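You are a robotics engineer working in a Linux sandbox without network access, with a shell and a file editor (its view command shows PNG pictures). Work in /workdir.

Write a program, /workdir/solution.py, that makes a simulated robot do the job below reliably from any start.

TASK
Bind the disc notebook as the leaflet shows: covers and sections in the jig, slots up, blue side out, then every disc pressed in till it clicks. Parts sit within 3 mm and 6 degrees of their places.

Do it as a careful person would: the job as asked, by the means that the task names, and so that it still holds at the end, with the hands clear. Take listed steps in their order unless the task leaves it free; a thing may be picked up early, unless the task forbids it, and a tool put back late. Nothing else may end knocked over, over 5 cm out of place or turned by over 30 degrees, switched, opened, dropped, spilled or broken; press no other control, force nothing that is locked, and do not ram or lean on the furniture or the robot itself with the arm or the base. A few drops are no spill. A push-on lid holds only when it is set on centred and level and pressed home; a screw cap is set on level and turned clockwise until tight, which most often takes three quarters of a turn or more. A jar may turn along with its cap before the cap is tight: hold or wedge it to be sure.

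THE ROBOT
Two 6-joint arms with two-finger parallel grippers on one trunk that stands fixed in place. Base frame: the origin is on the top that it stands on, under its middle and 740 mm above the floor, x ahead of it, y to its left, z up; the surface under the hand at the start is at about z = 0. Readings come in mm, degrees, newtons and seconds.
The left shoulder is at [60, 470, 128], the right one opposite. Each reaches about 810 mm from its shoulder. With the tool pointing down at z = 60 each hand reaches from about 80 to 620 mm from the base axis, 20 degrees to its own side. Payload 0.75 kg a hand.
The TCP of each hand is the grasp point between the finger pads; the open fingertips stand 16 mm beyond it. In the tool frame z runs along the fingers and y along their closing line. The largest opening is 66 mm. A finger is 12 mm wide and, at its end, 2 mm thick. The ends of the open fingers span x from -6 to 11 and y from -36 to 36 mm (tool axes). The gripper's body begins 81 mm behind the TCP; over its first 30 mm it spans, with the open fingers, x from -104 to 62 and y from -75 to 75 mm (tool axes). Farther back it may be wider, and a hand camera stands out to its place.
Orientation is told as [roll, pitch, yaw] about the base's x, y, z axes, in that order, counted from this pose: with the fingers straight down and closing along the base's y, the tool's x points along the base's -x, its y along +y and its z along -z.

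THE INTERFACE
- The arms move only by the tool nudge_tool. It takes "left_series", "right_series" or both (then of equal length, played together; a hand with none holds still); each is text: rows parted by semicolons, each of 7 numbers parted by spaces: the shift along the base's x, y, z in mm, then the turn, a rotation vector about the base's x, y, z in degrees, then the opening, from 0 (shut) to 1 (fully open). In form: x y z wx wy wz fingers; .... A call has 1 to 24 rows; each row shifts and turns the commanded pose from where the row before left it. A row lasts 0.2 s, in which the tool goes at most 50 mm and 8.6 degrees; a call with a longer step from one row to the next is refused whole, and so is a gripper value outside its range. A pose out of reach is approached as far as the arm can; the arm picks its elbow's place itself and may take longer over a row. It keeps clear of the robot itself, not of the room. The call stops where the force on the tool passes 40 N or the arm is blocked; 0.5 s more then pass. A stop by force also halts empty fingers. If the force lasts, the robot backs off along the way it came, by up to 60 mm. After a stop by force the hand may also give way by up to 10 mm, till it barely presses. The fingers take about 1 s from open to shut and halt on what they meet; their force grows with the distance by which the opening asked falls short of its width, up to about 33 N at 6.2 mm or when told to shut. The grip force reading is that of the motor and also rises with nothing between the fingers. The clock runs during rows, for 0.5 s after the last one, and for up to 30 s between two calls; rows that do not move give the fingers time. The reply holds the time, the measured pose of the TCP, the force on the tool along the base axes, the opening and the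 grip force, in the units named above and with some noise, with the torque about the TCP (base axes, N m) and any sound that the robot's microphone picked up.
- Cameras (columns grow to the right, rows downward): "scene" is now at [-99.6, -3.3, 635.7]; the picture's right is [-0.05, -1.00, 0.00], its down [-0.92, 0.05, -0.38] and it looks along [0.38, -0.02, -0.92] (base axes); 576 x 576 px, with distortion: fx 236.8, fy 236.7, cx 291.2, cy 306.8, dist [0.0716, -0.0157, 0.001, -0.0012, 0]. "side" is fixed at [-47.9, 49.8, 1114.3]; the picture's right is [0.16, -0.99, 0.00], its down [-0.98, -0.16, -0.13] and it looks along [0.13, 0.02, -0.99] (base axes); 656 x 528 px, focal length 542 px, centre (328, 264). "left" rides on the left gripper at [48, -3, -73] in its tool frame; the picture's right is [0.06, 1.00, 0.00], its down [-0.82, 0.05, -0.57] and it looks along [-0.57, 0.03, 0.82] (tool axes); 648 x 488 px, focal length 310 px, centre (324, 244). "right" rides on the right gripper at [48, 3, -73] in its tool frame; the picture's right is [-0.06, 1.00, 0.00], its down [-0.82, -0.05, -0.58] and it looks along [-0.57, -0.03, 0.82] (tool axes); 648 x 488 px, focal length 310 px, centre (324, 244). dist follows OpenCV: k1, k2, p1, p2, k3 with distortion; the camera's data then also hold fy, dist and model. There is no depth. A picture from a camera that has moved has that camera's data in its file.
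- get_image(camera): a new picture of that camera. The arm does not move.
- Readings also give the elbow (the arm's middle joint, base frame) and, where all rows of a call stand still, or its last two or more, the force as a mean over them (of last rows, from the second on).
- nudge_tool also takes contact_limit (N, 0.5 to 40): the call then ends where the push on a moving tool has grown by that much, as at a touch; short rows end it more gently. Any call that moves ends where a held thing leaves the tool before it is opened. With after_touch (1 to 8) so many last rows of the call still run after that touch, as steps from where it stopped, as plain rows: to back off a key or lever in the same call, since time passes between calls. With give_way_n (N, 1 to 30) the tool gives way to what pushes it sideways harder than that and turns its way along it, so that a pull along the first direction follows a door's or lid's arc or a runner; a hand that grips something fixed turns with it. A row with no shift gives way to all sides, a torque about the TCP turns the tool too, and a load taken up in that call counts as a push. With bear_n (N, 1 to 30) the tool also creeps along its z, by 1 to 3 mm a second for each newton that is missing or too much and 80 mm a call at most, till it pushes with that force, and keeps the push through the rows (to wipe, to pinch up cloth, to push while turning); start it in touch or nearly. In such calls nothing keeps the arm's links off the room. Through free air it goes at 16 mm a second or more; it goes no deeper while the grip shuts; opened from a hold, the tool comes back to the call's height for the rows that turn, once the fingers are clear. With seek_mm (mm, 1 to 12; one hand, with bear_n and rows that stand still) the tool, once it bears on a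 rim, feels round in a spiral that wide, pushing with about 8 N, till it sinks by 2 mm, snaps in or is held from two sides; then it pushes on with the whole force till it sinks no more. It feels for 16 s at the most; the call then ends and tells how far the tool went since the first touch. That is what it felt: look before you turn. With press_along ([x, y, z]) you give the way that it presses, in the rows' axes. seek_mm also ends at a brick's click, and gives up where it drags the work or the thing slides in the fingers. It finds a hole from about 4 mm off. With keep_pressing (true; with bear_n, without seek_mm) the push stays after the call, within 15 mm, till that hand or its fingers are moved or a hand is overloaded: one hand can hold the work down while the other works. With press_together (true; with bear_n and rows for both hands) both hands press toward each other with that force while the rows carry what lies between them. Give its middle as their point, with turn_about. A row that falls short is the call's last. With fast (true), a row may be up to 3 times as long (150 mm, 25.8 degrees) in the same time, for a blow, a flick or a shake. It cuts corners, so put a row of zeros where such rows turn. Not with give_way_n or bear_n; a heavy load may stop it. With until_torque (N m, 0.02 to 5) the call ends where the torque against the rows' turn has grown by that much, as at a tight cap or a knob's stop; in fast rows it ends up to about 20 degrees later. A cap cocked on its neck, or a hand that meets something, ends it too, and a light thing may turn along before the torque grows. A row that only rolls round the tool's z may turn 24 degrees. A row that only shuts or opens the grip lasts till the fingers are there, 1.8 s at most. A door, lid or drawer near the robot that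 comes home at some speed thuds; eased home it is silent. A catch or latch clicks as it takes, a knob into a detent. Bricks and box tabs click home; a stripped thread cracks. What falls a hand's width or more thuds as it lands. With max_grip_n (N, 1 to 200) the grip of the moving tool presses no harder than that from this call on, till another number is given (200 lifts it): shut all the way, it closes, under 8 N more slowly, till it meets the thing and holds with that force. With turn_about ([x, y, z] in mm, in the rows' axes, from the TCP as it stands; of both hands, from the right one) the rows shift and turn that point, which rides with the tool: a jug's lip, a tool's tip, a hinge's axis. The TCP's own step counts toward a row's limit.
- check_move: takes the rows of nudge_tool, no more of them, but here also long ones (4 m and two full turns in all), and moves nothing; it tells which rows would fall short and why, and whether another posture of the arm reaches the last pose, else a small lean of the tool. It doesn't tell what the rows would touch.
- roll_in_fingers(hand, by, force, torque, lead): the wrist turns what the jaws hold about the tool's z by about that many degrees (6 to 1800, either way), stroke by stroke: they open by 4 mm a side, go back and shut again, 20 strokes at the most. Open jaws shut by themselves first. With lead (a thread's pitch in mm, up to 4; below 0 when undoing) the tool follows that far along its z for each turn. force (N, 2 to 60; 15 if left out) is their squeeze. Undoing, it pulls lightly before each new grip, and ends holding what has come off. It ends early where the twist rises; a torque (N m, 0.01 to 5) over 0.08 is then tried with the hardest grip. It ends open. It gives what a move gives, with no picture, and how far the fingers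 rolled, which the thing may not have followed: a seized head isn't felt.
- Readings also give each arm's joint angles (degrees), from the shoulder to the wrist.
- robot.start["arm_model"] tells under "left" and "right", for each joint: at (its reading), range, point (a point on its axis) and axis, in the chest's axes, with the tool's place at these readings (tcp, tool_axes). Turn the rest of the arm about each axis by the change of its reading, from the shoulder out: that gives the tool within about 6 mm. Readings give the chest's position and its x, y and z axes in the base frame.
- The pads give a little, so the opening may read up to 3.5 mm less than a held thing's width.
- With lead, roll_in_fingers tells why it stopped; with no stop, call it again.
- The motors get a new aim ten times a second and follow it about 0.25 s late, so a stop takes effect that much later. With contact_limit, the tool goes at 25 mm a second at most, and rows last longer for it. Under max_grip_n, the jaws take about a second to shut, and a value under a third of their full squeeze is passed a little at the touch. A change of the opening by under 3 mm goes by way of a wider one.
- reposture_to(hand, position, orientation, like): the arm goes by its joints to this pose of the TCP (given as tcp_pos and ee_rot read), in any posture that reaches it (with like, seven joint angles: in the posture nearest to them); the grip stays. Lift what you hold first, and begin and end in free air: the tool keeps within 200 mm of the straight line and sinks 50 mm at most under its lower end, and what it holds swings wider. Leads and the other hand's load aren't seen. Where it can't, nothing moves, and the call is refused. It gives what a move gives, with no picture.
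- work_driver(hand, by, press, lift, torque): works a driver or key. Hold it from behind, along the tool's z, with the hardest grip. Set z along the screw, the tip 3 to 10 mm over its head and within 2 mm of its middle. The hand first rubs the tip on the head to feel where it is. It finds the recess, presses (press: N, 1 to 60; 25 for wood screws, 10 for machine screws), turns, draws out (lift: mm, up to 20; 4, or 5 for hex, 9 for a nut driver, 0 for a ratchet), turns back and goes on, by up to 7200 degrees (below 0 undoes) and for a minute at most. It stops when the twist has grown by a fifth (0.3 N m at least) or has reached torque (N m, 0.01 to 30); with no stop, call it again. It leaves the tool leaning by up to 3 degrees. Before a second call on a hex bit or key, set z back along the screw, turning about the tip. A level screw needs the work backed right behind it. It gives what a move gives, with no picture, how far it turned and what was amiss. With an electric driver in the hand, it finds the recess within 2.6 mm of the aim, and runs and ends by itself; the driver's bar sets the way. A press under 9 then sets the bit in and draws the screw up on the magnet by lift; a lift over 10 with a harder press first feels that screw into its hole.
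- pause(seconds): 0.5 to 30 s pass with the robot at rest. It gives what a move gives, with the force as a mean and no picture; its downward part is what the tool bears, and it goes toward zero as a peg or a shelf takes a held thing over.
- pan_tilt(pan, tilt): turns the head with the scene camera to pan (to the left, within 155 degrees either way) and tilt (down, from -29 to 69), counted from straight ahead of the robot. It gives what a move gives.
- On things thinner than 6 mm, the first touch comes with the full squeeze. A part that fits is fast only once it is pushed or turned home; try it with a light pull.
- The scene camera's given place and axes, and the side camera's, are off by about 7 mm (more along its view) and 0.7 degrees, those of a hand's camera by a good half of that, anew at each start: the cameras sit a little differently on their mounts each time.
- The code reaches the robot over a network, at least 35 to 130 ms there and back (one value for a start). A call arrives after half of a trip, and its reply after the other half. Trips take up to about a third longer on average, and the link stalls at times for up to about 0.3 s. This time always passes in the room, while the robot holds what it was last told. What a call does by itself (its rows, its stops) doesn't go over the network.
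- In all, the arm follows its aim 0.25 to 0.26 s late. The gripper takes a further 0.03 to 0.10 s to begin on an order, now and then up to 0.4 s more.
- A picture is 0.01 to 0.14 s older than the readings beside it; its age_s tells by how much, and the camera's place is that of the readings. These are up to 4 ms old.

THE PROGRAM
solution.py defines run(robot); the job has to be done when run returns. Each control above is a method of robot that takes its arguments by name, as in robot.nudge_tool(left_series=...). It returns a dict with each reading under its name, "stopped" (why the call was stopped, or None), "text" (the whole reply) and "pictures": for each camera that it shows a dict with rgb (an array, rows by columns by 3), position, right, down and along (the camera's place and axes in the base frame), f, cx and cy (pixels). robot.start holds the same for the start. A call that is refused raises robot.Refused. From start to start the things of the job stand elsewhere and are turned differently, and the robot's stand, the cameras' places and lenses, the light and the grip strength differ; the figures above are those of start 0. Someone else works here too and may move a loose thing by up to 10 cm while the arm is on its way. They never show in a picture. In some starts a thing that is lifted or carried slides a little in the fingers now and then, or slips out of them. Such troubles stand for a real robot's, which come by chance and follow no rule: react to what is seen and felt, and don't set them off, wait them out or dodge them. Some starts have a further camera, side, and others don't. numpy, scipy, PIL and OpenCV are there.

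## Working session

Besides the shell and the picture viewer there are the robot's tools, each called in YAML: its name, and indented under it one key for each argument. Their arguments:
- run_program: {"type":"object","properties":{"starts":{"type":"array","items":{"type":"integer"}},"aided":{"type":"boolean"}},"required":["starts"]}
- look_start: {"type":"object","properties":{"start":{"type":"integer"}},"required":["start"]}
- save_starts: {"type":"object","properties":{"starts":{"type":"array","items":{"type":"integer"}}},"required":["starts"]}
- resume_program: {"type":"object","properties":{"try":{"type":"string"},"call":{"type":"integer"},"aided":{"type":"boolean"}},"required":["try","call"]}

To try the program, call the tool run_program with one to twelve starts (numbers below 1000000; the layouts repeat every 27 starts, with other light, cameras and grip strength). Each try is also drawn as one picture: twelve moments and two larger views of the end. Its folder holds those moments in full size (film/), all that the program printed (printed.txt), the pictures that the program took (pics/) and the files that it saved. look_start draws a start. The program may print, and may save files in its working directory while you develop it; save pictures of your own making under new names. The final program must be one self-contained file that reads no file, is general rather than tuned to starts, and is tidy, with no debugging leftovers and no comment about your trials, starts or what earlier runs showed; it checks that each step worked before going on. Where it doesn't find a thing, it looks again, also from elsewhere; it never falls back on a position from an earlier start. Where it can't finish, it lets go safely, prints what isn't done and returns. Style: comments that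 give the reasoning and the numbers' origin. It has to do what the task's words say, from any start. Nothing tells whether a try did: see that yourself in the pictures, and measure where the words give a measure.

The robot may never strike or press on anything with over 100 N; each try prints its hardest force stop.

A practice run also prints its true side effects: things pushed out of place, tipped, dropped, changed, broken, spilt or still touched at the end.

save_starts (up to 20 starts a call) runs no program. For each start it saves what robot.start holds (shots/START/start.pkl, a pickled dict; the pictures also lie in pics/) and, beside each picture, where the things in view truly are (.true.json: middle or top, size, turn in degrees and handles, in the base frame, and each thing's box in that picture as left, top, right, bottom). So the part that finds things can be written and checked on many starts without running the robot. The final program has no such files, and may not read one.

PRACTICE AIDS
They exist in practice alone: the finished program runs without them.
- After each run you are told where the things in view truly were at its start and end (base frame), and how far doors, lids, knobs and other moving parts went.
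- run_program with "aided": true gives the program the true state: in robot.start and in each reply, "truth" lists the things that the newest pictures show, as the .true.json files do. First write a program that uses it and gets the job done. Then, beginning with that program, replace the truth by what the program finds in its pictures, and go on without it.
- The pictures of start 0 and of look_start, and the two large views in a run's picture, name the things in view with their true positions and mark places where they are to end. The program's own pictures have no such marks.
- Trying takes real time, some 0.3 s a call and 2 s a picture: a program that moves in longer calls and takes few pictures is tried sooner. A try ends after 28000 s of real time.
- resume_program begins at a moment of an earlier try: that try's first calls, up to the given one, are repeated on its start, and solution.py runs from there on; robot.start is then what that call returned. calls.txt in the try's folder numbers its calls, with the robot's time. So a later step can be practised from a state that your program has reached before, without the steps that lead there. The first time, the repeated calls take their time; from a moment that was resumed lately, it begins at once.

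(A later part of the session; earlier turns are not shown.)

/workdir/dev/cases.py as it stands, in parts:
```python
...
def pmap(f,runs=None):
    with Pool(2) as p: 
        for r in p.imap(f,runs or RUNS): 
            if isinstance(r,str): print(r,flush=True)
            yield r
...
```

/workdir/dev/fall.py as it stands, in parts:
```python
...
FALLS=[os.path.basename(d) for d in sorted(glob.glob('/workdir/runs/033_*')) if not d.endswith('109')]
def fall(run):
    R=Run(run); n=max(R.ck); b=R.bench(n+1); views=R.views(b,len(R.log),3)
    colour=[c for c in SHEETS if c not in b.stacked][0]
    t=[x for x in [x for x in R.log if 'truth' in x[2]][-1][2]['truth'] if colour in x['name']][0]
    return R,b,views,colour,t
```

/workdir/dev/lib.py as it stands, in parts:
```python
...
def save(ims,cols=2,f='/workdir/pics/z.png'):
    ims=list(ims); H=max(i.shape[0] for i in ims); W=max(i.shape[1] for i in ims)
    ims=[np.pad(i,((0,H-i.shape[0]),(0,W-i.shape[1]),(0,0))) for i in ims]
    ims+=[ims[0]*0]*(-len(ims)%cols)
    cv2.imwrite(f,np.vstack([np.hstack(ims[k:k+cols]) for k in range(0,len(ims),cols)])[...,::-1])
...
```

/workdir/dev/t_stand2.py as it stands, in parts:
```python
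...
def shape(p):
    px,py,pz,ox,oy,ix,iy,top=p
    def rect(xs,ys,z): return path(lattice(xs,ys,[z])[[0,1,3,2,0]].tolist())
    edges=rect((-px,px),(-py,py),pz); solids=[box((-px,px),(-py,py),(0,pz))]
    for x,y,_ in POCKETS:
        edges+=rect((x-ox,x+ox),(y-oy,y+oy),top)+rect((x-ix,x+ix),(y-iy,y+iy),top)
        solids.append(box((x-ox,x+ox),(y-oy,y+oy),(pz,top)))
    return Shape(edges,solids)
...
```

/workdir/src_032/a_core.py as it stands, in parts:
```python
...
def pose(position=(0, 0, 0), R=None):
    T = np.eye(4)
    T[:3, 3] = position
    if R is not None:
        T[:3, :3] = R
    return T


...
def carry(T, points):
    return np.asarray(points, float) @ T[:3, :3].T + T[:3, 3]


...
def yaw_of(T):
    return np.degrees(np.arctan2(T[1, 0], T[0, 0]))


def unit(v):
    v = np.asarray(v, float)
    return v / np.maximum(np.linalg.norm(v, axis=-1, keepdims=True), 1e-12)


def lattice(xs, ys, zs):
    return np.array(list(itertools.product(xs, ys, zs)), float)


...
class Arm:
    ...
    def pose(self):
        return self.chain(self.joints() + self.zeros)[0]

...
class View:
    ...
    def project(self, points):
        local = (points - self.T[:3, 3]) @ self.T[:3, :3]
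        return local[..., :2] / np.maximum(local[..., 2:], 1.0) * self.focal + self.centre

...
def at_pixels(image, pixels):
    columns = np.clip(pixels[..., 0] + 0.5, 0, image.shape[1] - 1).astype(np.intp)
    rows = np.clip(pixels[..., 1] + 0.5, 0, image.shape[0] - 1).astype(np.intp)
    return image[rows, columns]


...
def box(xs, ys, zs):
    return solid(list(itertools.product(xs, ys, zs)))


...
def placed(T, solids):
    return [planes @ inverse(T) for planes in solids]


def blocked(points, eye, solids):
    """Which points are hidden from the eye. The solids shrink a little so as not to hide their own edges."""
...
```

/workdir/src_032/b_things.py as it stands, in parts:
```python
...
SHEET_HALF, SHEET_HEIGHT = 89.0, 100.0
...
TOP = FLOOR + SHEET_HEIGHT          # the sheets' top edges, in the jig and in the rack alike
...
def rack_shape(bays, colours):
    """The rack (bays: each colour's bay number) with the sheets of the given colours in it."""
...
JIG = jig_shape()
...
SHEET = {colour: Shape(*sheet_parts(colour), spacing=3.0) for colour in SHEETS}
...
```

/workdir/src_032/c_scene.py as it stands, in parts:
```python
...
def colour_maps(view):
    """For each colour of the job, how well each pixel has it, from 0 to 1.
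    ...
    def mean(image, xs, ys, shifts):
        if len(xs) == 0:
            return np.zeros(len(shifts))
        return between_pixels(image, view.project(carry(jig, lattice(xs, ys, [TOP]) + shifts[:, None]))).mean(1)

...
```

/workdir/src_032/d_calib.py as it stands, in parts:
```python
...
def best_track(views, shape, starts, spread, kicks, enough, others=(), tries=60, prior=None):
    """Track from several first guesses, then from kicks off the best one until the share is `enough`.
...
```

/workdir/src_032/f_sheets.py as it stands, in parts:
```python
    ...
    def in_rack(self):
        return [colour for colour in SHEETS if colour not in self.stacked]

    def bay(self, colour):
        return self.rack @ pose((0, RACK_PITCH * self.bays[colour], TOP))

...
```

```bash
cd /workdir && cat src/g_discs.py; cat dev/fall.py dev/m6.py dev/m5.py dev/m1.py dev/cases.py dev/mk.sh; ls dev
```

```text
    # ----------------------------------------------------------------- discs

    def pocket(self, number):
        """A disc's pose in the stand, turned so that its y points away from the robot."""
        T = self.stand @ pose(POCKETS[number])
        return T if T[0, 1] > 0 else T @ upright(0, 0, 0, 180)

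    def stand_is_at(self, T):
        """Take over a new pose of the stand. After a slide, small shifts count toward it; a jump is someone else's."""
        shift, self.stand = gap(self.stand, T)[:3], T
        if self.slid.any() and np.linalg.norm(shift) < 15:
            self.slid += shift

    def sight_disc(self, number):
        """Look at a pocket from both sides and fit the stand's pose. Returns whether that shows its disc."""
        arm, views, pivot = self.disc_arm, [], pose(POCKETS[number])
        arm.opening = FULL_OPENING
        for side in (25, -25):
            arm.move(self.pocket(number) @ tool_pose((side, 22, 100), (0, 1)))
            views.append(arm.look())
        for shift, angles in ((12, [0]), (40, range(-24, 25, 8))):
            # The red finds the stand, though a single disc says nothing of its turn; the edges then fix it.
            start, red = find_stand(views, self.pockets, (self.stand, shift, 12 if len(self.pockets) > 1 else 0))
            starts = [start @ pivot @ upright(0, 0, 0, angle) @ inverse(pivot) for angle in angles]
            fit = best_track(views, stand_shape(self.pockets), starts, (5, 5, 1, 0.3, 0.3, 3), (3, 3, 0, 0, 0, 2), 0.7,
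                             tries=10)
            note('stand', shift, fit.T[:3, 3], yaw_of(fit.T), red, fit.share)
            if red > 0.88 and fit.share > 0.55:
                break
        match = colour_at(views, 'red', carry(raised(fit.T @ pivot, -12), DISC_CROWN))      # low, as it may lean
        note('disc', number, match)
        if red < 0.6 or fit.share < 0.4:
            return False
        self.stand_is_at(upright(*fit.T[:2, 3], 0, yaw_of(fit.T)))
        return match > 0.3

    def seek_stand(self):
        """Find the stand again, from the head, after someone has moved it."""
        self.park(self.disc_arm)
        for view in self.head_views():
            stand, fit = find_stand([view], self.pockets, (self.stand, 120, 42 if len(self.pockets) > 1 else 0))
            note('seek stand', stand[:2, 3], yaw_of(stand), fit)
            if fit > 0.6:
                self.stand_is_at(stand)
                break
        self.disc_arm.move(tool_pose((*self.stand[:2, 3], TRAVEL), (1, 0)), step=45)

    def room(self, places):
        """How far things stand from the axis of the disc arm's base."""
        return np.linalg.norm(places[..., :2] - self.disc_arm.points[0, :2], axis=-1)

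    def grip_for(self, disc):
        """The most upright grip on a disc in the stand that keeps the hand off the arm's base, or None.

        Leaning about the disc's axis is free; sideways, its pocket lets it tip by about 20 degrees.
        """
        arm = self.disc_arm
        away = unit((disc[:3, 3] - arm.points[0]) * (1, 1, 0))
        along, across, _ = away @ disc[:3, :3]
        pivot = pose((0, 0, FRAME_TOP - 2 - DISC_HEIGHT))
        for angle in (0, 7, 12, 16, 20):
            grip = disc @ pivot @ pose(R=turn((0, angle * np.sign(along), 0))) @ inverse(pivot)
            grip = grip @ disc_grip(np.clip(-3 * angle * across, -30, 30))
            if arm.clears(shifted(grip, 4 * (-away - (0, 0, 1)))):
                note('grip angle', angle, self.room(disc[:3, 3]))
                return grip
        return None

    def hover_over_disc(self, number):
        """Bring the open fingers just above a disc in the stand. Returns the pose in which to grip it."""
        arm = self.disc_arm
        for _ in range(5):
            if not self.sight_disc(number):
                self.seek_stand()
                continue
            # The grip lines up with the pocket, since a disc held askew in it would lift the stand.
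            grip = self.grip_for(self.pocket(number))
            if grip is None:
                raise Unfinished("a disc stands too near the arm's base")
            arm.opening = DISC_OPENING + 12 * abs(grip[2, 1])       # a little more for a tipped hand
            arm.move(raised(grip, 55))
            arm.settle(raised(grip, 28), 1.0)
            # One last look, in case the stand has been moved meanwhile.
            fit = track([arm.look()], stand_shape(self.pockets), self.stand, (1.5, 1.5, 2, 0.5, 0.5, 0.7))
            note('last look', gap(self.stand, fit.T), fit.share)
            if fit.share > 0.58:
                return grip
            arm.move(raised(grip, 80))
        raise Unfinished('a disc was not found')

    def slide_needed(self, number):
        """The shift of the stand that gives the hand room at all the other discs, short of the jig."""
        discs = carry(self.stand, POCKETS[[other for other in self.pockets if other != number]])
        if len(discs) == 0:         # back to 12 mm short of where it stood, which may be against the base
            return 12 * unit(self.slid) - self.slid if np.linalg.norm(self.slid) > 25 else np.zeros(3)
        if self.room(discs).min() > ROOMY - 10:
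            return np.zeros(3)
        shifts = lattice(np.arange(-30, 91, 3), np.arange(-90, 91, 3), [0])
        rim = carry(self.stand, np.r_[lattice(np.linspace(-1, 1, 15), (-1, 1), [0]),
                                      lattice((-1, 1), np.linspace(-1, 1, 11), [0])] * STAND)
        off_jig = (np.abs(carry(inverse(self.jig), rim + shifts[:, None])[..., :2]) - PLATE[:2]).max(2).min(1)
        lack = np.maximum(ROOMY - self.room(discs + shifts[:, None]).min(1), 0)
        return shifts[np.argmin(np.linalg.norm(shifts, axis=1) + 2.5 * lack + 10 * np.maximum(8 - off_jig, 0))]

    def grip_disc(self, number):
        """Close the fingers on a disc in the stand. Returns the pose of that grip."""
        arm = self.disc_arm
        for _ in range(3):
            grip = self.hover_over_disc(number)
            if arm.lower(grip, step=8) and arm.take(DISC_THICKNESS):
                note('taken', gap(grip, arm.pose()), arm.held_width)
                self.source = grip, 45
                return grip
            note('missed', arm.reading('opening'))
            arm.grip(DISC_OPENING)
            arm.move(raised(grip, 80))
        raise Unfinished('a disc could not be gripped')

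    def take_disc(self):
        """Lift a disc out of the stand; while still in its pocket, it is a handle to slide the stand by."""
        arm = self.disc_arm
        # From the far end, which leaves room to tip the hand; the farthest stays to slide the stand back.
        order = sorted(self.pockets, key=lambda number: -self.room(self.pocket(number)[:3, 3]))
        number = self.last_pocket = order[min(1, len(order) - 1)]
        grip = self.grip_disc(number)
        for _ in range(2):
            slide = self.slide_needed(number)
            if np.linalg.norm(slide) < 5:
                break
            self.stand, self.slid = shifted(self.stand, slide), self.slid + slide
            arm.push(shifted(grip, slide), step=5)
            note('slid', slide, self.slid, gap(arm.planned(), arm.pose()), arm.reading('contact_force'))
            # Dragging turns the stand and wedges the disc in its pocket, so the disc is gripped afresh.
            arm.grip(DISC_OPENING)
            arm.move(raised(arm.planned(), 60), step=12)
            grip = self.grip_disc(number)
        self.pockets.remove(number)
        out = grip @ pose((0, 0, -14))
        arm.move(out, step=4)
        arm.move(raised(out, 20), raised(out, SEAT + 34 - DISC_HEIGHT), step=20)

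    def seat(self, notch):
        """A disc's pose at the bottom of a notch, with its y pointing away from the robot."""
        return self.jig @ upright(self.pack[0] + notch, self.pack[1], SEAT, 0 if self.outward > 0 else 180)

    def press_disc(self, notch):
        """Carry the held disc along the pack to a notch and press it in until it clicks."""
        arm = self.disc_arm
        # The far notches are in reach only with the wrist drawn back toward the robot.
        grip = disc_grip(next((lean for lean in range(0, 25, 4)
                               if arm.reaches(raised(self.seat(notch), 24) @ disc_grip(lean))), 25))
        # High enough for a disc that has slid down in the fingers to clear the pack.
        arm.move(raised(self.seat(-140), 48) @ grip, raised(self.seat(notch), 36) @ grip, step=25)
        clicks = self.link.clicks
        # A notch takes a disc from about 2 mm off, so further tries go round in steps of that size.
        for offset in ((0, 0), (0, 0), (2, 0), (-2, 0), (0, 2.5), (0, -2.5), (3.5, 0), (-3.5, 0)):
            view, tool = arm.look(), arm.pose()
            centre = held_disc(view, tool, inverse(grip)[:3, 3])
            if centre is not None:
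                grip = pose(-grip[:3, :3] @ centre, grip[:3, :3])
            discs = [self.seat(other) for other in self.bound] + [tool @ inverse(grip)]
            pack, fit = find_pack(view, self.jig, self.front, self.pack, discs)
            note('held', centre, 'pack', pack, fit)
            if fit > 0.3:
                self.pack = pack
            goal = self.seat(notch) @ pose((*offset, 0)) @ grip
            arm.settle(raised(goal, 18), 0.5)
            note('over', (inverse(self.jig)[:3, :3] @ gap(goal, arm.pose())[:3]))
            for depth in (7, 16):       # about 5 and 14 N
                arm.push(raised(goal, -depth), step=3)
                note('press', inverse(self.jig)[:3, :3] @ gap(goal, arm.pose())[:3], arm.reading('contact_force'))
                if self.link.clicks > clicks:
                    self.bound.append(notch)
                    arm.push(raised(goal, -2), step=5)
                    arm.grip(16)
                    arm.move(raised(arm.planned(), 30), step=8)
                    arm.move(self.at_jig((-140, 0, SEAT + 50), (0, self.outward)), step=35)
                    return
                if gap(goal, arm.pose())[2] > 6:
                    break               # it stands beside the notch, and more force would only shift it in the fingers
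            arm.move(raised(goal, 28), step=6)
        raise Unfinished('a disc did not click in')

    def place_disc(self, notch):
        """Bring a disc from the stand into a notch, starting afresh if the hand is stopped or loses it."""
        arm = self.disc_arm
        for _ in range(4):
            try:
                if not arm.held_width:
                    self.take_disc()
                self.press_disc(notch)
            except Blocked:
                note('blocked')
                self.rise(arm)
            except Slipped:
                note('slipped')
                print('A disc slipped out of the hand.')
                self.rise(arm)
                if notch not in self.bound and self.last_pocket not in self.pockets:
                    self.pockets.append(self.last_pocket)       # it may have dropped back in
                    if not self.sight_disc(self.last_pocket):
                        self.pockets.pop()
            if notch in self.bound or not (self.pockets or arm.held_width):
                return
        raise Unfinished('a disc could not be brought into its notch')

    def bind_discs(self):
        # From the rack's end, as on the leaflet; no disc then has to pass over another.
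        self.disc_arm.move(raised(self.disc_arm.planned(), 70))
        for notch in NOTCHES[::-1]:
            if self.pockets and notch not in self.bound:
                self.place_disc(notch)
                checkpoint(self, f'disc {len(self.bound)}')

    def check_discs(self):
        """Look from two sides that every disc that clicked is still in its notch."""
        views = []
        self.disc_arm.opening = FULL_OPENING
        for along in (-40, 40):
            self.disc_arm.move(self.at_jig((along, 0, 200), (0, self.outward)))
            views.append(self.disc_arm.look())
        note('check', np.array([colour_at(views, 'red', carry(self.seat(notch), DISC_CROWN)) for notch in NOTCHES]))
        self.bound = [notch for notch in self.bound
                      if colour_at(views, 'red', carry(self.seat(notch), DISC_CROWN)) > 0.4]
        if len(self.bound) < len(NOTCHES):
            raise Unfinished('a disc is missing')

    # ------------------------------------------------------------- the whole

    def bind(self):
        start = self.link.now['pictures']
        self.survey()
        self.calibrate(self.sheet_arm, 1, start[self.sheet_side])
        self.calibrate(self.disc_arm, -1, start[self.disc_side])
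        checkpoint(self, 'calibrated')
        self.read_rack()
        self.take_post()
        checkpoint(self, 'posted')
        self.stack_sheets()
        self.bind_discs()
        self.check_discs()

    def put_back(self, arm):
        """Set the held part down where it was taken."""
        grip, lift = self.source
        self.rise(arm)
        arm.move(raised(grip, arm.planned()[2, 3] - grip[2, 3]), step=25)
        arm.settle(raised(grip, lift), 1.0)
        arm.lower(grip)

    def withdraw(self):
        """Leave both hands empty and clear of the work."""
        for arm in self.arms.values():
            if arm.held_width:
                with contextlib.suppress(Unfinished, self.link.robot.Refused):
                    self.put_back(arm)
            with contextlib.suppress(Unfinished, self.link.robot.Refused):
                if arm.opening == 0:
                    arm.grip(arm.reading('opening') + 10)
                self.park(arm)
exec(open('/workdir/dev/cases.py').read())
FALLS=[os.path.basename(d) for d in sorted(glob.glob('/workdir/runs/033_*')) if not d.endswith('109')]
def fall(run):
    R=Run(run); n=max(R.ck); b=R.bench(n+1); views=R.views(b,len(R.log),3)
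    colour=[c for c in SHEETS if c not in b.stacked][0]
    t=[x for x in [x for x in R.log if 'truth' in x[2]][-1][2]['truth'] if colour in x['name']][0]
    return R,b,views,colour,t
def main(robot):
    rng=np.random.default_rng(int(robot.start['pictures']['scene']['rgb'].astype(np.int64).sum()))
    k=int(rng.integers(5)); row=int(rng.choice([1,2,3,4,5,7,9,11,13])); victim=list(SHEETS)[k]
    b=Bench(robot); start=b.link.now['pictures']; b.survey()
    b.calibrate(b.sheet_arm,1,start[b.sheet_side]); b.calibrate(b.disc_arm,-1,start[b.disc_side]); checkpoint(b,'calibrated')
    b.read_rack(); b.take_post()
    for c in list(SHEETS)[:k]:
        b.place_sheet(c); b.seat_sheet(c)
    arm=b.sheet_arm; b.take_sheet(victim); checkpoint(b,'lifted')
    along=max(carry(inverse(b.jig),arm.pose()[:3,3])[0],150); above=b.in_slot(0,CARRY)
    plan,slack=arm.plan,arm.slack
    aims=arm.line(above@pose((along,0,0))@SHEET_GRIP,25)+arm.line(above@SHEET_GRIP,25); n=len(aims)
    aims=aims[:row+3]
    def rows(steps): return {f'{arm.side}_series':'; '.join(' '.join(f'{v:.3f}' for v in (*s,0 if i<row-1 else 14/66)) for i,s in enumerate(steps))}
    arm.rows=rows; arm.held_width=0; arm.send(aims); del arm.rows
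    arm.plan=arm.joints(); arm.grip(14); b.link.call('pause',seconds=1); b.rise(arm)
    checkpoint(b,'dropped'); print('dropped',victim,'row',row,'of',n,'call',len(LOG))
    b.park(arm); b.link.picture('scene')
    for y in (70,0,-70):
        arm.opening=66; arm.move(b.rack@tool_pose((40,y,245),(-1,0))); arm.look()
    tr(b,victim)
def main(robot):
    b=resumed(Bench,robot,'029_start4027',55)
    try:
        for colour,(x,y,a) in zip(SHEETS,((70,60,10),(0,45,0),(-30,-25,-6),(20,90,0),(-70,65,15))):
            b.rack=b.rack@upright(x,y,0,a); note('MOVED',x,y,a)
            b.place_sheet(colour); b.seat_sheet(colour); checkpoint(b,colour)
        b.centre_pack(); b.park(b.sheet_arm); checkpoint(b,'centred')
        b.disc_arm.move(raised(b.disc_arm.planned(), 70))
        for notch,(x,y,a) in zip(NOTCHES[::-1],((40,80,0),(60,60,12),(40,0,0),(-20,-30,0),(80,0,0),(10,-80,-15),(50,60,20))):
            b.stand=b.stand@upright(x,y,0,a); note('MOVED',x,y,a)
            b.place_disc(notch); checkpoint(b,'disc')
        b.check_discs(); print('done')
    finally: b.withdraw()
def main(robot):
    final_run(robot)
exec(open('/workdir/dev/lib.py').read())
import re
from multiprocessing import Pool
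cv2.setNumThreads(1)
def note(*a): pass
RUNS=[os.path.basename(d) for d in sorted(glob.glob('/workdir/runs/02[235]_*'))]
def nums(s): return np.array([float(x) for x in re.findall(r'-?\d+\.\d+',s)])
class Run:
    def __init__(s,run):
        s.run=run; s.st,s.log=load(run); s.ck=pickle.load(open(f'/workdir/runs/{run}/check.pkl','rb'))
        s.notes=[(int(m.group(1)),m.group(2)) for m in (re.match(r'\[(\d+)\] (.*)',l) for l in open(f'/workdir/runs/{run}/notes.txt')) if m]
    def bench(s,n,after=False):
        k=min([k for k in s.ck if k>=n] or [max(s.ck)]) if after else max([k for k in s.ck if k<n] or [min(s.ck)])
        return restore(Bench,Fake(None),s.ck[k])
    def views(s,b,n,count=1): 
        out=[view_at(b,s.log,k) for k in [k for k in pics_of(s.log) if k<=n][-count:]]
        return out
    def find(s,pat): return [(n,t) for n,t in s.notes if re.match(pat,t)]
def pmap(f,runs=None):
    with Pool(2) as p: 
        for r in p.imap(f,runs or RUNS): 
            if isinstance(r,str): print(r,flush=True)
            yield r
NOTES=[]
def note(*a): NOTES.append(a)
def stub(arm,views):
    it=iter(views); arm.look=lambda: next(it); arm.move=arm.settle=lambda *a,**k: None
#!/bin/bash
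# usage: mk.sh main.py  -> development build in solution.py
cd /workdir; (cat src/[a-y]_*.py; sed 's/^def run(/def final_run(/' src/z_run.py; cat dev/wrap.py $1) > solution.py; python3 -m py_compile solution.py
aims.py
ba0.py
base.py
build.sh
cal1.pkl
cal1.py
cal2.pkl
cal2.py
cal3.py
cases.py
ed.py
fall.py
final.py
final_032.py
fing.py
fing2.py
fr.py
held.pkl
kin.py
lag.pkl
layouts.pkl
lib.py
m1.py
m2.py
m3.py
m4.py
m5.py
m6.py
mk.sh
mont.py
sum.py
t_col.py
t_disc.py
t_face.py
t_fr.py
t_front.py
t_hand.py
t_held.py
t_jig.py
t_lag.py
t_lock.py
t_near.py
t_order.py
t_post.py
t_rack.py
t_rack2.py
t_rackfit.py
t_reach.py
t_scale.py
t_scene.py
t_sheet.py
t_stand.py
t_stand2.py
t_survey.py
t_x.py
things.pkl
trk.py
unused.py
v1.py
v_drop.py
v_fall.py
wrap.py
zoom.py
```

```bash
cd /workdir && cat dev/lib.py dev/wrap.py dev/v_fall.py dev/ed.py
```

```text
import sys,pickle,json,time,os,glob
exec(''.join(open(f).read() for f in sorted(glob.glob('/workdir/src/[a-y]_*.py'))))
np.set_printoptions(precision=2,suppress=True,linewidth=190,floatmode='fixed')
def truth(i):
    t={}
    for c in ['scene','side','left','right']:
        f=f'/workdir/shots/{i}/pics/000_{c}.true.json'
        if os.path.exists(f):
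            for th in json.load(open(f))['things']: t[(th['name'],tuple(th['centre']))]=th
    return list(t.values())
class Fake:
    def __init__(s,st): s.start=st
def draw(view,items,s=2,pts=()):
    im=cv2.resize(view.rgb,None,fx=s,fy=s,interpolation=cv2.INTER_CUBIC)
    h=cv2.resize(view.hidden.astype(np.uint8),None,fx=s,fy=s); im[(cv2.dilate(h,np.ones((3,3)))-h)>0]=(255,0,255)
    for it in items:
        _,px,_=it[0].outline(view,it[1],it[2] if len(it)>2 else ())
        for p in px: cv2.circle(im,tuple(np.round((p+.5)*s-.5).astype(int)),1,(0,255,0),-1)
    for p in pts: cv2.circle(im,tuple(np.round((view.project(np.array(p,float))+.5)*s-.5).astype(int)),2,(0,255,255),-1)
    return im
def save(ims,cols=2,f='/workdir/pics/z.png'):
    ims=list(ims); H=max(i.shape[0] for i in ims); W=max(i.shape[1] for i in ims)
    ims=[np.pad(i,((0,H-i.shape[0]),(0,W-i.shape[1]),(0,0))) for i in ims]
    ims+=[ims[0]*0]*(-len(ims)%cols)
    cv2.imwrite(f,np.vstack([np.hstack(ims[k:k+cols]) for k in range(0,len(ims),cols)])[...,::-1])
def load(*parts):
    st=None; log=[]
    for run in parts:
        d=pickle.load(open(f'/workdir/runs/{run}/log.pkl','rb')); base=d[2] if len(d)>2 else 0
        st=st or d[0]; log=log[:base]+d[1]
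    return st,log
exec(open('/workdir/dev/wrap.py').read())
def state(run,n,cls=None):
    return restore(cls or Bench,Fake(None),pickle.load(open(f'/workdir/runs/{run}/check.pkl','rb'))[n])
def view_at(b,log,n):
    """view of call n (1-based) with the bench's calibration"""
    name,k,r=log[n-1]; b.link.now=[x[2] for x in log[:n] if 'left_tcp_pos' in x[2]][-1]
    b.link.picture=lambda c:r['pictures'][c]
    return b.arms[k['camera']].look() if k['camera'] in b.arms else View(r['pictures'][k['camera']])
def pics_of(log,first=1,cam=None): return [i+1 for i,x in enumerate(log) if x[0]=='get_image' and i+1>=first and cam in(None,x[1]['camera'])]


# ---- development wrapper
import pickle, os, time, traceback, sys
np.set_printoptions(precision=2,suppress=True,linewidth=200,floatmode='fixed')
LOG=[]; WALL=[time.time()]; BASE=[0]; CHECK={}
def note(*a):
    print(f'[{BASE[0]+len(LOG)}]',*[round(float(x),2) if isinstance(x,(float,np.floating)) else x for x in a])
class Logged:
    def __init__(s,robot): s._r=robot; s.start=robot.start; s.Refused=robot.Refused
    def __getattr__(s,name):
        def call(**k):
            try: r=getattr(s._r,name)(**k)
            except s.Refused as e:
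                LOG.append((name,k,{'refused':str(e)})); note('REFUSED',name,e); raise
            LOG.append((name,k,r)); WALL.append(time.time())
            if r.get('stopped'): note('STOP',r['stopped'])
            for line in r.get('text','').split('\n'):
                if line.strip() and not line.startswith(('time_s','left','right','chest','head','taken','every row','stops so far','stopped in')): note('TEXT',line[:300])
            return r
        return call
def _plain(o): return pickle.dumps({k:v for k,v in vars(o).items() if k not in('link','arms')})
def checkpoint(b,name=''):
    n=BASE[0]+len(LOG); note('CHECKPOINT',name,'wall',int(time.time()-WALL[0]),'sim',b.link.now['time_s'])
    CHECK[n]=(_plain(b),{s:_plain(a) for s,a in b.arms.items()},{k:v for k,v in b.link.now.items() if k!='pictures'})
def restore(cls,robot,state):
    b=cls.__new__(cls); b.link=Link(robot); b.link.now=state[2]; vars(b).update(pickle.loads(state[0])); b.arms={}
    for s,d in state[1].items():
        a=b.arms[s]=Arm.__new__(Arm); a.link=b.link; vars(a).update(pickle.loads(d))
    return b
def resumed(cls,robot,run,n):
    BASE[0]=n
    return restore(cls,robot,pickle.load(open(f'/workdir/runs/{run}/check.pkl','rb'))[n])
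def run(robot):
    r=Logged(robot)
    try: main(r)
    except Exception: traceback.print_exc(file=sys.stdout,limit=-4); traceback.print_exc(file=_out)
    finally:
        pickle.dump((robot.start,LOG,BASE[0]),open('log.pkl','wb')); pickle.dump(CHECK,open('check.pkl','wb'))
def tr(b,name,near=None):
    for t in [x for x in LOG if 'truth' in x[2]][-1:] and [x for x in LOG if 'truth' in x[2]][-1][2]['truth']:
        if name in t['name'] and (near is None or t['centre'][2]>near and np.linalg.norm(t['centre'][:2]-b.jig[:2,3])<100): note('   truth',t['name'],t['centre'],t['yaw'],t['tilt'],t['foot_top_z'])
import builtins
_out=open('notes.txt','w') if __name__!='__main__' else sys.stdout
def note(*a):
    print(f'[{BASE[0]+len(LOG)}]',*[round(float(x),2) if isinstance(x,(float,np.floating)) else x for x in a],file=_out,flush=True)
    if a[0] in ('STOP','REFUSED'): print(f'[{BASE[0]+len(LOG)}]',*a)
exec(open('/workdir/dev/fall.py').read())
ims=[]
for run in [f for f in FALLS if f[-3:] in('100','101','108','111')]:
    R,b,views,c,t=fall(run)
    ims+=[cv2.resize(v.rgb,None,fx=.7,fy=.7,interpolation=cv2.INTER_AREA) for v in views]
save(ims,3)
def sub(f,a,b,n=1):
    f='/workdir/src/'+f if '/' not in f else f
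    s=open(f).read(); assert s.count(a)>=1,(f,a); open(f,'w').write(s.replace(a,b) if n==0 else s.replace(a,b,n))
def between(f,a,b,new):
    f='/workdir/src/'+f if '/' not in f else f
    s=open(f).read(); i=s.index(a); j=s.index(b,i) if b else len(s); open(f,'w').write(s[:i]+new+s[j:])
```

```bash
cd /workdir && cat > dev/v_fall.py <<'E'
exec(open('/workdir/dev/fall.py').read())
ims=[]
for run in FALLS:
    R,b,views,c,t=fall(run)
    print(run,c,t['centre'],t['yaw'],t['tilt'],t['foot_top_z'],'rack',b.rack[:2,3],yaw_of(b.rack),'jig',b.jig[:2,3],yaw_of(b.jig))
    h=R.views(b,len(R.log),4)[0]
    px=h.project(b.rack[:3,3]).astype(int); x0=max(px[0]-110,0); y0=max(px[1]-120,0)
    ims.append(cv2.resize(h.rgb[y0:y0+220,x0:x0+260],None,fx=1.7,fy=1.7,interpolation=cv2.INTER_CUBIC))
print(t)
print([ (x['name'],x['centre'],x['size'],x['yaw']) for x in [x for x in R.log if 'truth' in x[2]][-4][2]['truth']])
save(ims,4)
E
python3 dev/v_fall.py
```

```text
033_start100 black [206.0, 147.0, 97.0] -88.0 43 [0.0, 195.0] rack [145.45 232.80] 116.26727863561504 jig [205.92 -47.16] 90.2950145602357
033_start101 black [111.0, 249.0, 67.0] -88.0 61 [42.0, 93.0] rack [160.99 245.87] 91.63141051977014 jig [209.29 -49.50] 89.83072464477145
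033_start102 yellow [100.0, 219.0, 45.0] -90.0 90 [42.0, 48.0] rack [119.06 265.11] 96.81399054369913 jig [161.41   3.66] 90.26465538611212
033_start103 pink [69.0, 224.0, 56.0] -101.0 31 [12.0, 101.0] rack [ 80.88 255.39] 77.76771170879654 jig [153.34 -48.81] 89.32609946827738
033_start105 pink [158.0, 192.0, 82.0] -81.0 32 [38.0, 125.0] rack [ 88.51 204.11] 99.33409729326254 jig [202.69 -49.64] 90.47699999315446
033_start106 black [182.0, 412.0, 72.0] 89.0 112 [-1.0, 144.0] rack [ 86.83 266.23] 70.8559833907325 jig [151.37  -0.39] 89.96054207729117
033_start107 yellow [205.0, 120.0, 92.0] -90.0 23 [12.0, 173.0] rack [190.03 218.69] 81.89432702758015 jig [204.54 -52.43] 89.45968549697542
033_start108 pink [239.0, 206.0, 25.0] -87.0 116 [0.0, 49.0] rack [ 96.64 205.63] 94.1560302063116 jig [209.39 -47.43] 90.3554430164316
033_start110 yellow [104.0, 259.0, 61.0] -75.0 68 [39.0, 82.0] rack [143.76 269.26] 104.41989941242336 jig [149.79   0.47] 89.38552052361321
033_start111 yellow [180.0, 147.0, 60.0] -71.0 66 [6.0, 114.0] rack [193.14 229.11] 112.00046561189086 jig [207.70 -50.14] 89.2549663046378
033_start112 blue [234.0, 162.0, 52.0] -58.0 38 [0.0, 103.0] rack [119.96 188.76] 121.57937825411628 jig [210.75 -50.05] 89.9189443981693
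{'name': 'blue front cover', 'centre': [234.0, 162.0, 52.0], 'size': [178.0, 2.0, 100.0], 'yaw': -58.0, 'tilt': 38, 'foot_top_z': [0.0, 103.0]}
[('black back cover', [214.0, -50.0, 62.0], [178.0, 2.0, 100.0], -90.0), ('yellow leaf section', [209.0, -50.0, 62.0], [178.0, 6.0, 100.0], -90.0), ('white leaf section', [203.0, -50.0, 62.0], [178.0, 6.0, 100.0], -90.0), ('pink leaf section', [197.0, -50.0, 62.0], [178.0, 6.0, 100.0], -90.0), ('blue front cover', [234.0, 162.0, 52.0], [178.0, 2.0, 100.0], -58.0), ('binding disc', [134.0, -246.0, 32.0], [5.0, 36.0, 36.0], -99.0), ('binding disc', [128.0, -286.0, 32.0], [5.0, 36.0, 36.0], -99.0), ('binding disc', [122.0, -325.0, 32.0], [5.0, 36.0, 36.0], -99.0), ('binding disc', [117.0, -365.0, 32.0], [5.0, 36.0, 36.0], -99.0), ('binding disc', [201.0, -276.0, 32.0], [5.0, 36.0, 36.0], -99.0), ('binding disc', [195.0, -316.0, 32.0], [5.0, 36.0, 36.0], -99.0), ('binding disc', [189.0, -355.0, 32.0], [5.0, 36.0, 36.0], -99.0), ('disc stand', [159.0, -310.0, 11.0], [170.0, 124.0, 22.0], -99.0), ('sheet rack', [116.0, 189.0, 21.0], [140.0, 230.0, 42.0], -58.0), ('disc notebook leaflet', [455.0, -97.0, 133.0], [420.0, 193.0, 265.0], -84.0)]
```

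View /workdir/pics/z.png

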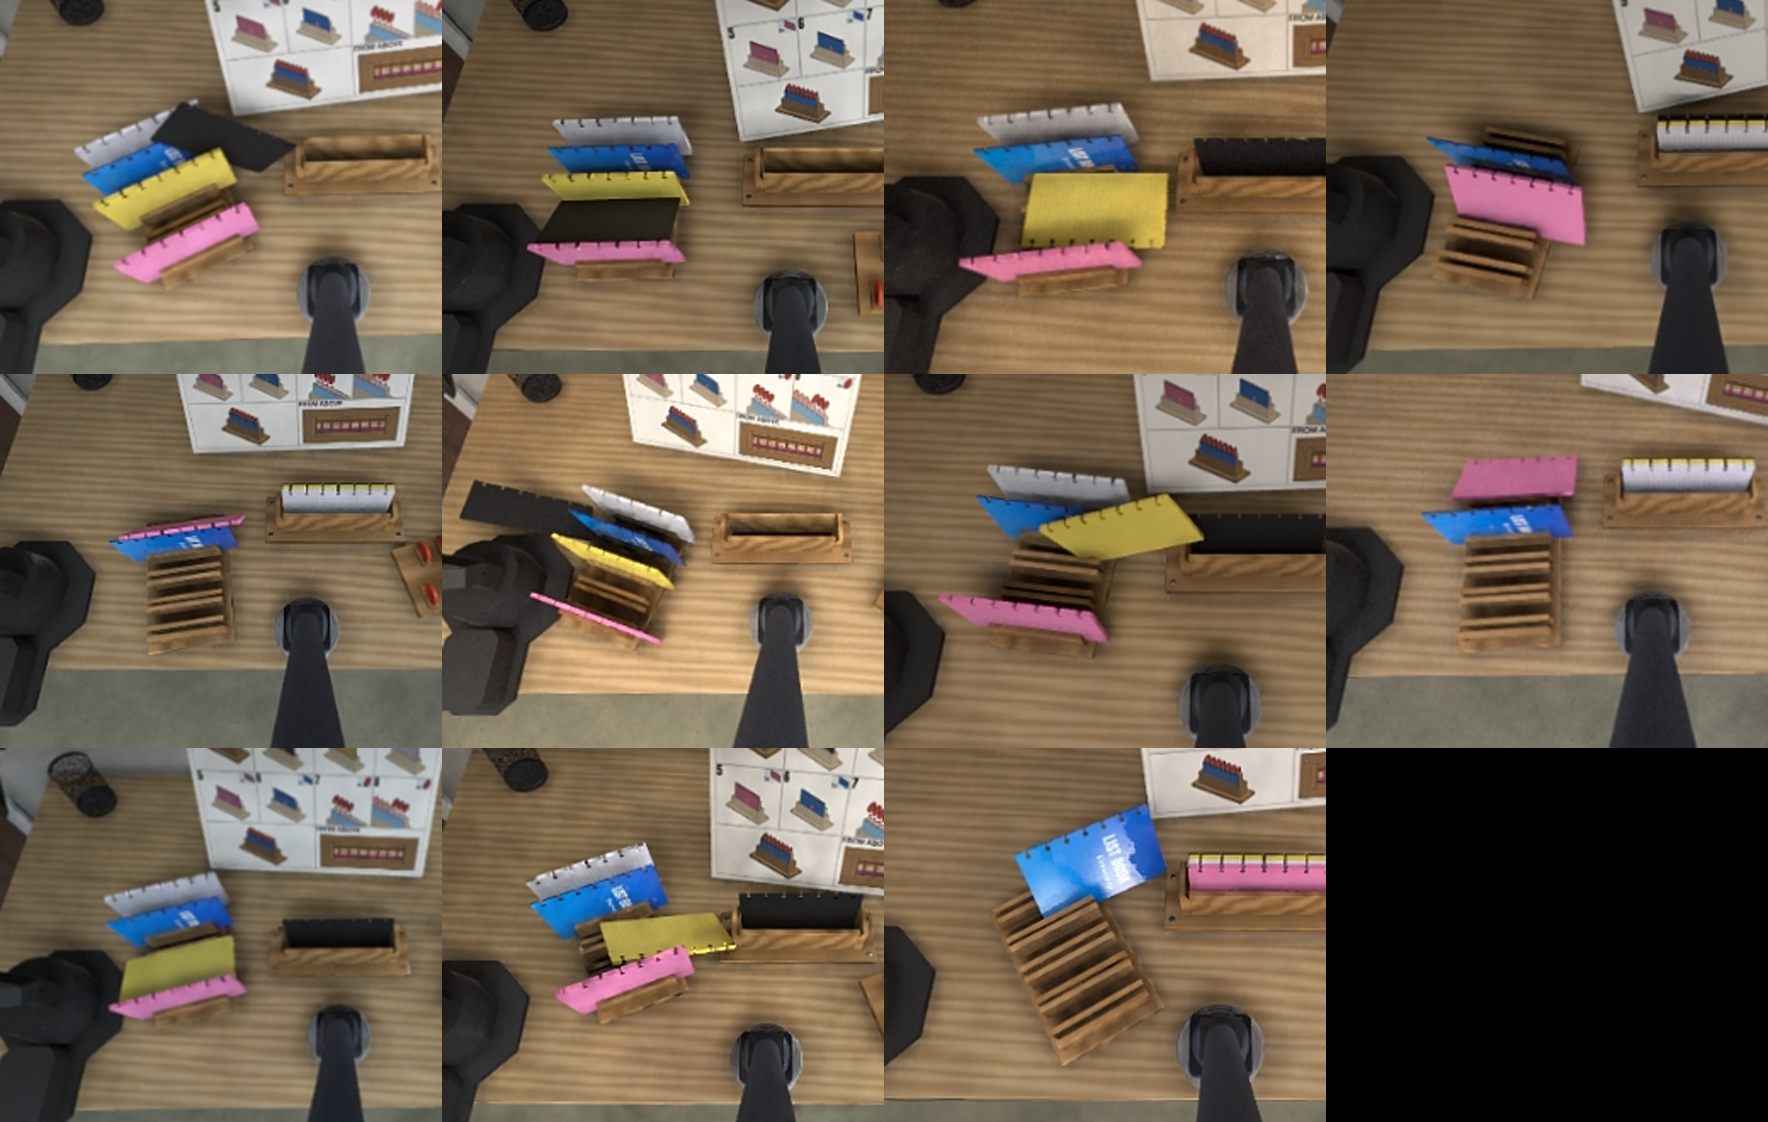

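```bash
cd /workdir && cat > dev/t_fallen.py <<'E'
exec(open('/workdir/dev/fall.py').read())
from scipy.spatial.transform import Rotation
def fallen_candidates(views, colour, frame, standing):
    inside = lattice(np.linspace(-82, 82, 9), [0], np.linspace(-43, 43, 5))
    outside = np.r_[lattice(np.linspace(-82, 82, 9), [0], (-57, 57)), lattice((-96, 96), [0], np.linspace(-43, 43, 5))]
    points, gains = np.r_[inside, outside], []
    for view in views:
        maps = colour_maps(view)
        image = np.maximum(maps['blue'], maps['white']) if colour == 'blue' else maps[colour]
        rows, columns = np.indices(image.shape)[:, ::4, ::4]
        rays = np.dstack([(np.dstack([columns, rows]) - view.centre) / view.focal, np.ones(rows.shape)])
        covered = blocked(carry(view.T, 600 * rays.reshape(-1, 3)), view.T[:3, 3], standing).reshape(rows.shape)
        covered = cv2.dilate(cv2.resize(covered.astype(np.uint8), image.shape[::-1]), np.ones((5, 5))) > 0
        gain = (image - 0.4) * ~(covered | view.hidden)
        gains.append(cv2.GaussianBlur(np.pad(gain[2:-2, 2:-2], 2), (0, 0), 2))

    def poses(x):
        R = frame[:3, :3] @ Rotation.from_euler('xyz', x[:, 3:], degrees=True).as_matrix()
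        return carry(frame, x[:, :3]), R

    def score(x):
        middle, R = poses(x)
        world = middle[:, None] + points @ R.transpose(0, 2, 1)
        total = -0.02 * np.maximum(-world[:, :len(inside), 2].min(1), 0)
        for view, gain in zip(views, gains):
            values = at_pixels(gain, view.project(world))
            facing = np.abs((unit(view.T[:3, 3] - middle) * R[:, :, 1]).sum(1))
            total += np.sqrt(facing) * (values[:, :len(inside)].mean(1) - 0.6 * values[:, len(inside):].mean(1)) / len(views)
        return total

    rng = np.random.default_rng(0)
    x = rng.uniform(-1, 1, (30000, 6)) * (220, 200, 60, 90, 50, 50) + (-30, 0, 60, 0, 0, 0)
    x = x[np.argsort(-score(x))[:40]]
    for size in np.geomspace(20, 1.5, 30):
        trials = x[:, None] + size * rng.normal(size=(len(x), 40, 6)) * (np.arange(40) > 0)[:, None]*(rng.random((len(x),40,6))<0.6)
        scores = score(trials.reshape(-1, 6)).reshape(len(x), -1)
        x = trials[np.arange(len(x)), scores.argmax(1)]
    order = np.argsort(-scores.max(1))
    return [(s,pose(m, R) @ pose((0, 0, SHEET_HEIGHT / 2))) for s,m, R in zip(scores.max(1)[order],*poses(x[order]))]
def scene(b,colour):
    standing=[s for c in b.in_rack() if c!=colour for s in placed(b.bay(c),SHEET[c].solids)]
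    if b.stacked: standing+=placed(b.jig,[box((-89,89),(-13,13),(60,TOP))])
    others=placed(b.rack,rack_shape(b.bays,[c for c in b.in_rack() if c!=colour]).solids)+placed(b.jig,JIG.solids)
    return standing,others
def mid(T): return carry(T,(0,0,-50))
def one(run):
    R,b,views,c,t=fall(run); standing,others=scene(b,c); t0=time.time()
    cand=fallen_candidates(views,c,b.rack,standing); t1=time.time()
    out=f'{run} {c} {t["centre"]} {t1-t0:.1f}s'
    dist=[]
    for s,T in cand:
        if all(np.linalg.norm(mid(T)-mid(U))>10 or abs(T[:3,1]@U[:3,1])<0.98 for _,U in dist): dist.append((s,T))
    fits=[]
    for s,T in dist[:5]:
        f=best_track(views,SHEET[c],[T],(10,10,10,10,10,10),(3,3,3,3,2,2),0.8,others,tries=10); fits.append(f)
        out+=f'\n    {s:.2f} {mid(T)-t["centre"]} -> {mid(f.T)-t["centre"]} share {f.share:.2f} tilt {np.degrees(np.arccos(f.T[2,2])):.0f}/{t["tilt"]}'
    f=max(fits,key=lambda f:f.share)
    print(out+f' {time.time()-t1:.1f}s',flush=True)
    return run,f.T
if __name__=='__main__':
    pickle.dump(dict(pmap(one,FALLS)),open('/workdir/dev/fallen.pkl','wb'))
E
python3 dev/t_fallen.py
```

```text
033_start101 black [111.0, 249.0, 67.0] 1.0s
    0.42 [  0.40   3.41 -14.23] -> [ 3.75  0.92 -1.19] share 0.98 tilt 61/61
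    0.42 [ -4.58  -0.58 -43.21] -> [ -2.79   1.30 -15.36] share 0.79 tilt 82/61
    0.41 [  6.51   3.92 -29.76] -> [ -3.05   1.38 -18.64] share 0.76 tilt 85/61
    0.41 [ -2.88   0.55 -34.84] -> [ -2.77   1.34 -16.33] share 0.81 tilt 97/61
    0.41 [ -0.88   3.54 -24.61] -> [ 3.16  0.85 -0.02] share 0.99 tilt 119/61 0.9s
033_start100 black [206.0, 147.0, 97.0] 0.9s
    0.27 [-11.45 106.49 -85.84] -> [-19.04 103.31 -90.32] share 0.51 tilt 79/43
    0.26 [-12.01 108.99 -74.66] -> [ -14.80  106.30 -102.23] share 0.48 tilt 90/43
    0.26 [-23.95 104.52 -79.58] -> [-20.36 106.39 -87.35] share 0.48 tilt 82/43
    0.24 [-13.51 106.21  14.81] -> [-13.60 110.12  17.43] share 0.42 tilt 88/43
    0.24 [ -9.79 108.02   1.56] -> [-16.89 117.34 -23.88] share 0.50 tilt 92/43 1.9s
033_start102 yellow [100.0, 219.0, 45.0] 0.9s
    0.66 [ 3.50  3.29 -5.19] -> [ 3.48  3.32 -0.42] share 0.81 tilt 90/90
    0.50 [ 3.63 30.64 17.76] -> [ 4.09 30.19 11.75] share 0.46 tilt 98/90 0.4s
033_start103 pink [69.0, 224.0, 56.0] 0.8s
    0.48 [-0.12  4.40  9.11] -> [-2.27  1.37  1.03] share 0.78 tilt 31/31
    0.46 [-3.02  0.15 -3.11] -> [-2.40  1.36  1.28] share 0.75 tilt 149/31
    0.40 [10.40 -3.66 -9.65] -> [11.70 -3.21 -2.14] share 0.51 tilt 127/31
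    0.39 [16.02  0.29 11.80] -> [10.46  0.00 16.97] share 0.45 tilt 51/31
    0.38 [13.38 -1.36  1.85] -> [ 7.68  3.65 30.36] share 0.38 tilt 56/31 1.9s
033_start105 pink [158.0, 192.0, 82.0] 0.9s
    0.29 [-3.92 -2.54 -2.27] -> [-5.70 -0.10 -3.30] share 0.58 tilt 36/32
    0.27 [ -4.84   0.84 -13.93] -> [ -8.42  -2.65 -17.75] share 0.48 tilt 32/32
    0.26 [-13.25   1.64 -17.33] -> [-18.03   4.05 -16.13] share 0.47 tilt 56/32
    0.25 [-9.50 13.66 -5.89] -> [-6.30 15.32  0.52] share 0.51 tilt 147/32
    0.25 [-10.05   3.08 -30.20] -> [ -8.00  -3.28 -28.19] share 0.37 tilt 51/32 2.0s
033_start106 black [182.0, 412.0, 72.0] 0.8s
    0.34 [-213.93 -402.02   30.29] -> [-221.30 -408.29   37.40] share 0.37 tilt 68/112
    0.33 [-197.91 -390.02   36.46] -> [-193.31 -381.16   51.23] share 0.31 tilt 82/112
    0.32 [-205.16 -387.72   36.09] -> [-215.22 -398.42   32.10] share 0.29 tilt 70/112
    0.32 [-189.22 -411.69   -0.85] -> [-186.66 -411.67   -0.31] share 0.43 tilt 68/112
    0.32 [-203.62 -380.49   44.97] -> [-201.61 -378.33   48.21] share 0.31 tilt 82/112 2.2s
033_start107 yellow [205.0, 120.0, 92.0] 0.9s
    0.15 [-4.27  6.25 13.41] -> [-0.86 -0.84 -0.28] share 0.79 tilt 23/23
    0.14 [-3.42 11.83 24.41] -> [ 1.23 14.14 35.93] share 0.55 tilt 22/23
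    0.14 [-0.00 13.15  1.00] -> [-1.18  7.02 -0.02] share 0.47 tilt 11/23
    0.13 [ 0.96 -1.42 -8.08] -> [-0.86 -0.82 -0.26] share 0.79 tilt 23/23
    0.13 [  2.85  -5.72 -18.41] -> [-0.86 -0.83 -0.27] share 0.79 tilt 23/23 2.2s
033_start110 yellow [104.0, 259.0, 61.0] 0.8s
    0.59 [  2.20   1.61 -32.42] -> [-1.50  2.83 -0.23] share 0.90 tilt 112/68
    0.59 [ 2.39  0.91 -9.29] -> [-1.44  2.84 -0.24] share 0.93 tilt 68/68
    0.57 [ -3.11   1.09 -16.57] -> [-1.70  2.77 -0.30] share 0.90 tilt 68/68
    0.57 [-4.34  7.25 -7.74] -> [-1.49  2.84 -0.22] share 0.90 tilt 112/68
    0.57 [ -3.47   3.75 -28.74] -> [-1.50  2.83 -0.22] share 0.90 tilt 112/68 0.5s
033_start108 pink [239.0, 206.0, 25.0] 0.9s
    0.56 [ 1.18  4.94 -0.45] -> [1.56 3.18 0.02] share 0.88 tilt 116/116
    0.50 [  1.48   3.05 -11.70] -> [ -3.36   1.95 -18.95] share 0.61 tilt 88/116
    0.47 [-8.27  4.32 -2.59] -> [ -3.39   1.97 -18.63] share 0.62 tilt 88/116
    0.46 [-6.78 16.30 13.92] -> [ 1.59  3.19 -0.09] share 0.87 tilt 64/116
    0.40 [-9.64  4.05  9.75] -> [-14.22   2.77  26.72] share 0.49 tilt 25/116 1.3s
033_start111 yellow [180.0, 147.0, 60.0] 0.9s
    0.47 [ 3.52 -0.65 -4.97] -> [0.66 4.41 2.64] share 0.81 tilt 65/66
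    0.46 [  5.02  -5.40 -14.07] -> [0.56 4.45 2.80] share 0.80 tilt 115/66
    0.44 [ 10.53 -12.87 -40.48] -> [  6.27  -7.23 -26.18] share 0.45 tilt 105/66
    0.44 [  9.03  -7.61 -30.94] -> [  3.36  -1.02 -29.71] share 0.44 tilt 98/66
    0.44 [  7.59 -15.77 -43.65] -> [  0.51  -3.39 -30.69] share 0.46 tilt 87/66 1.4s
033_start112 blue [234.0, 162.0, 52.0] 0.8s
    0.41 [ 5.77 -0.42 -8.27] -> [ 3.01 -0.70 -0.94] share 0.80 tilt 142/38
    0.38 [ 19.49  -2.31 -22.83] -> [ 3.59 -0.74 -1.63] share 0.76 tilt 38/38
    0.36 [ 138.71 -156.20    3.48] -> [ 154.19 -172.20  -21.75] share 0.74 tilt 24/38
    0.31 [8.53 7.15 9.17] -> [ 7.22 13.78 25.95] share 0.33 tilt 88/38
    0.30 [ 5.93  8.48 19.24] -> [ 5.60  1.94 31.14] share 0.35 tilt 104/38 1.7s
```

```bash
cd /workdir && cat > dev/v_fall.py <<'E'
exec(open('/workdir/dev/fall.py').read())
ims=[]
for run in [f for f in FALLS if f[-3:] in('100','106')]:
    R,b,views,c,t=fall(run)
    ims+=[cv2.resize(v.rgb,None,fx=.8,fy=.8,interpolation=cv2.INTER_AREA) for v in views]
    ims+=[cv2.resize(np.dstack([(255*colour_maps(v)['black']*~v.hidden).astype(np.uint8)]*3),None,fx=.8,fy=.8,interpolation=cv2.INTER_AREA) for v in views]
save(ims,3)
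E
python3 dev/v_fall.py
```

```text
(no output)
```

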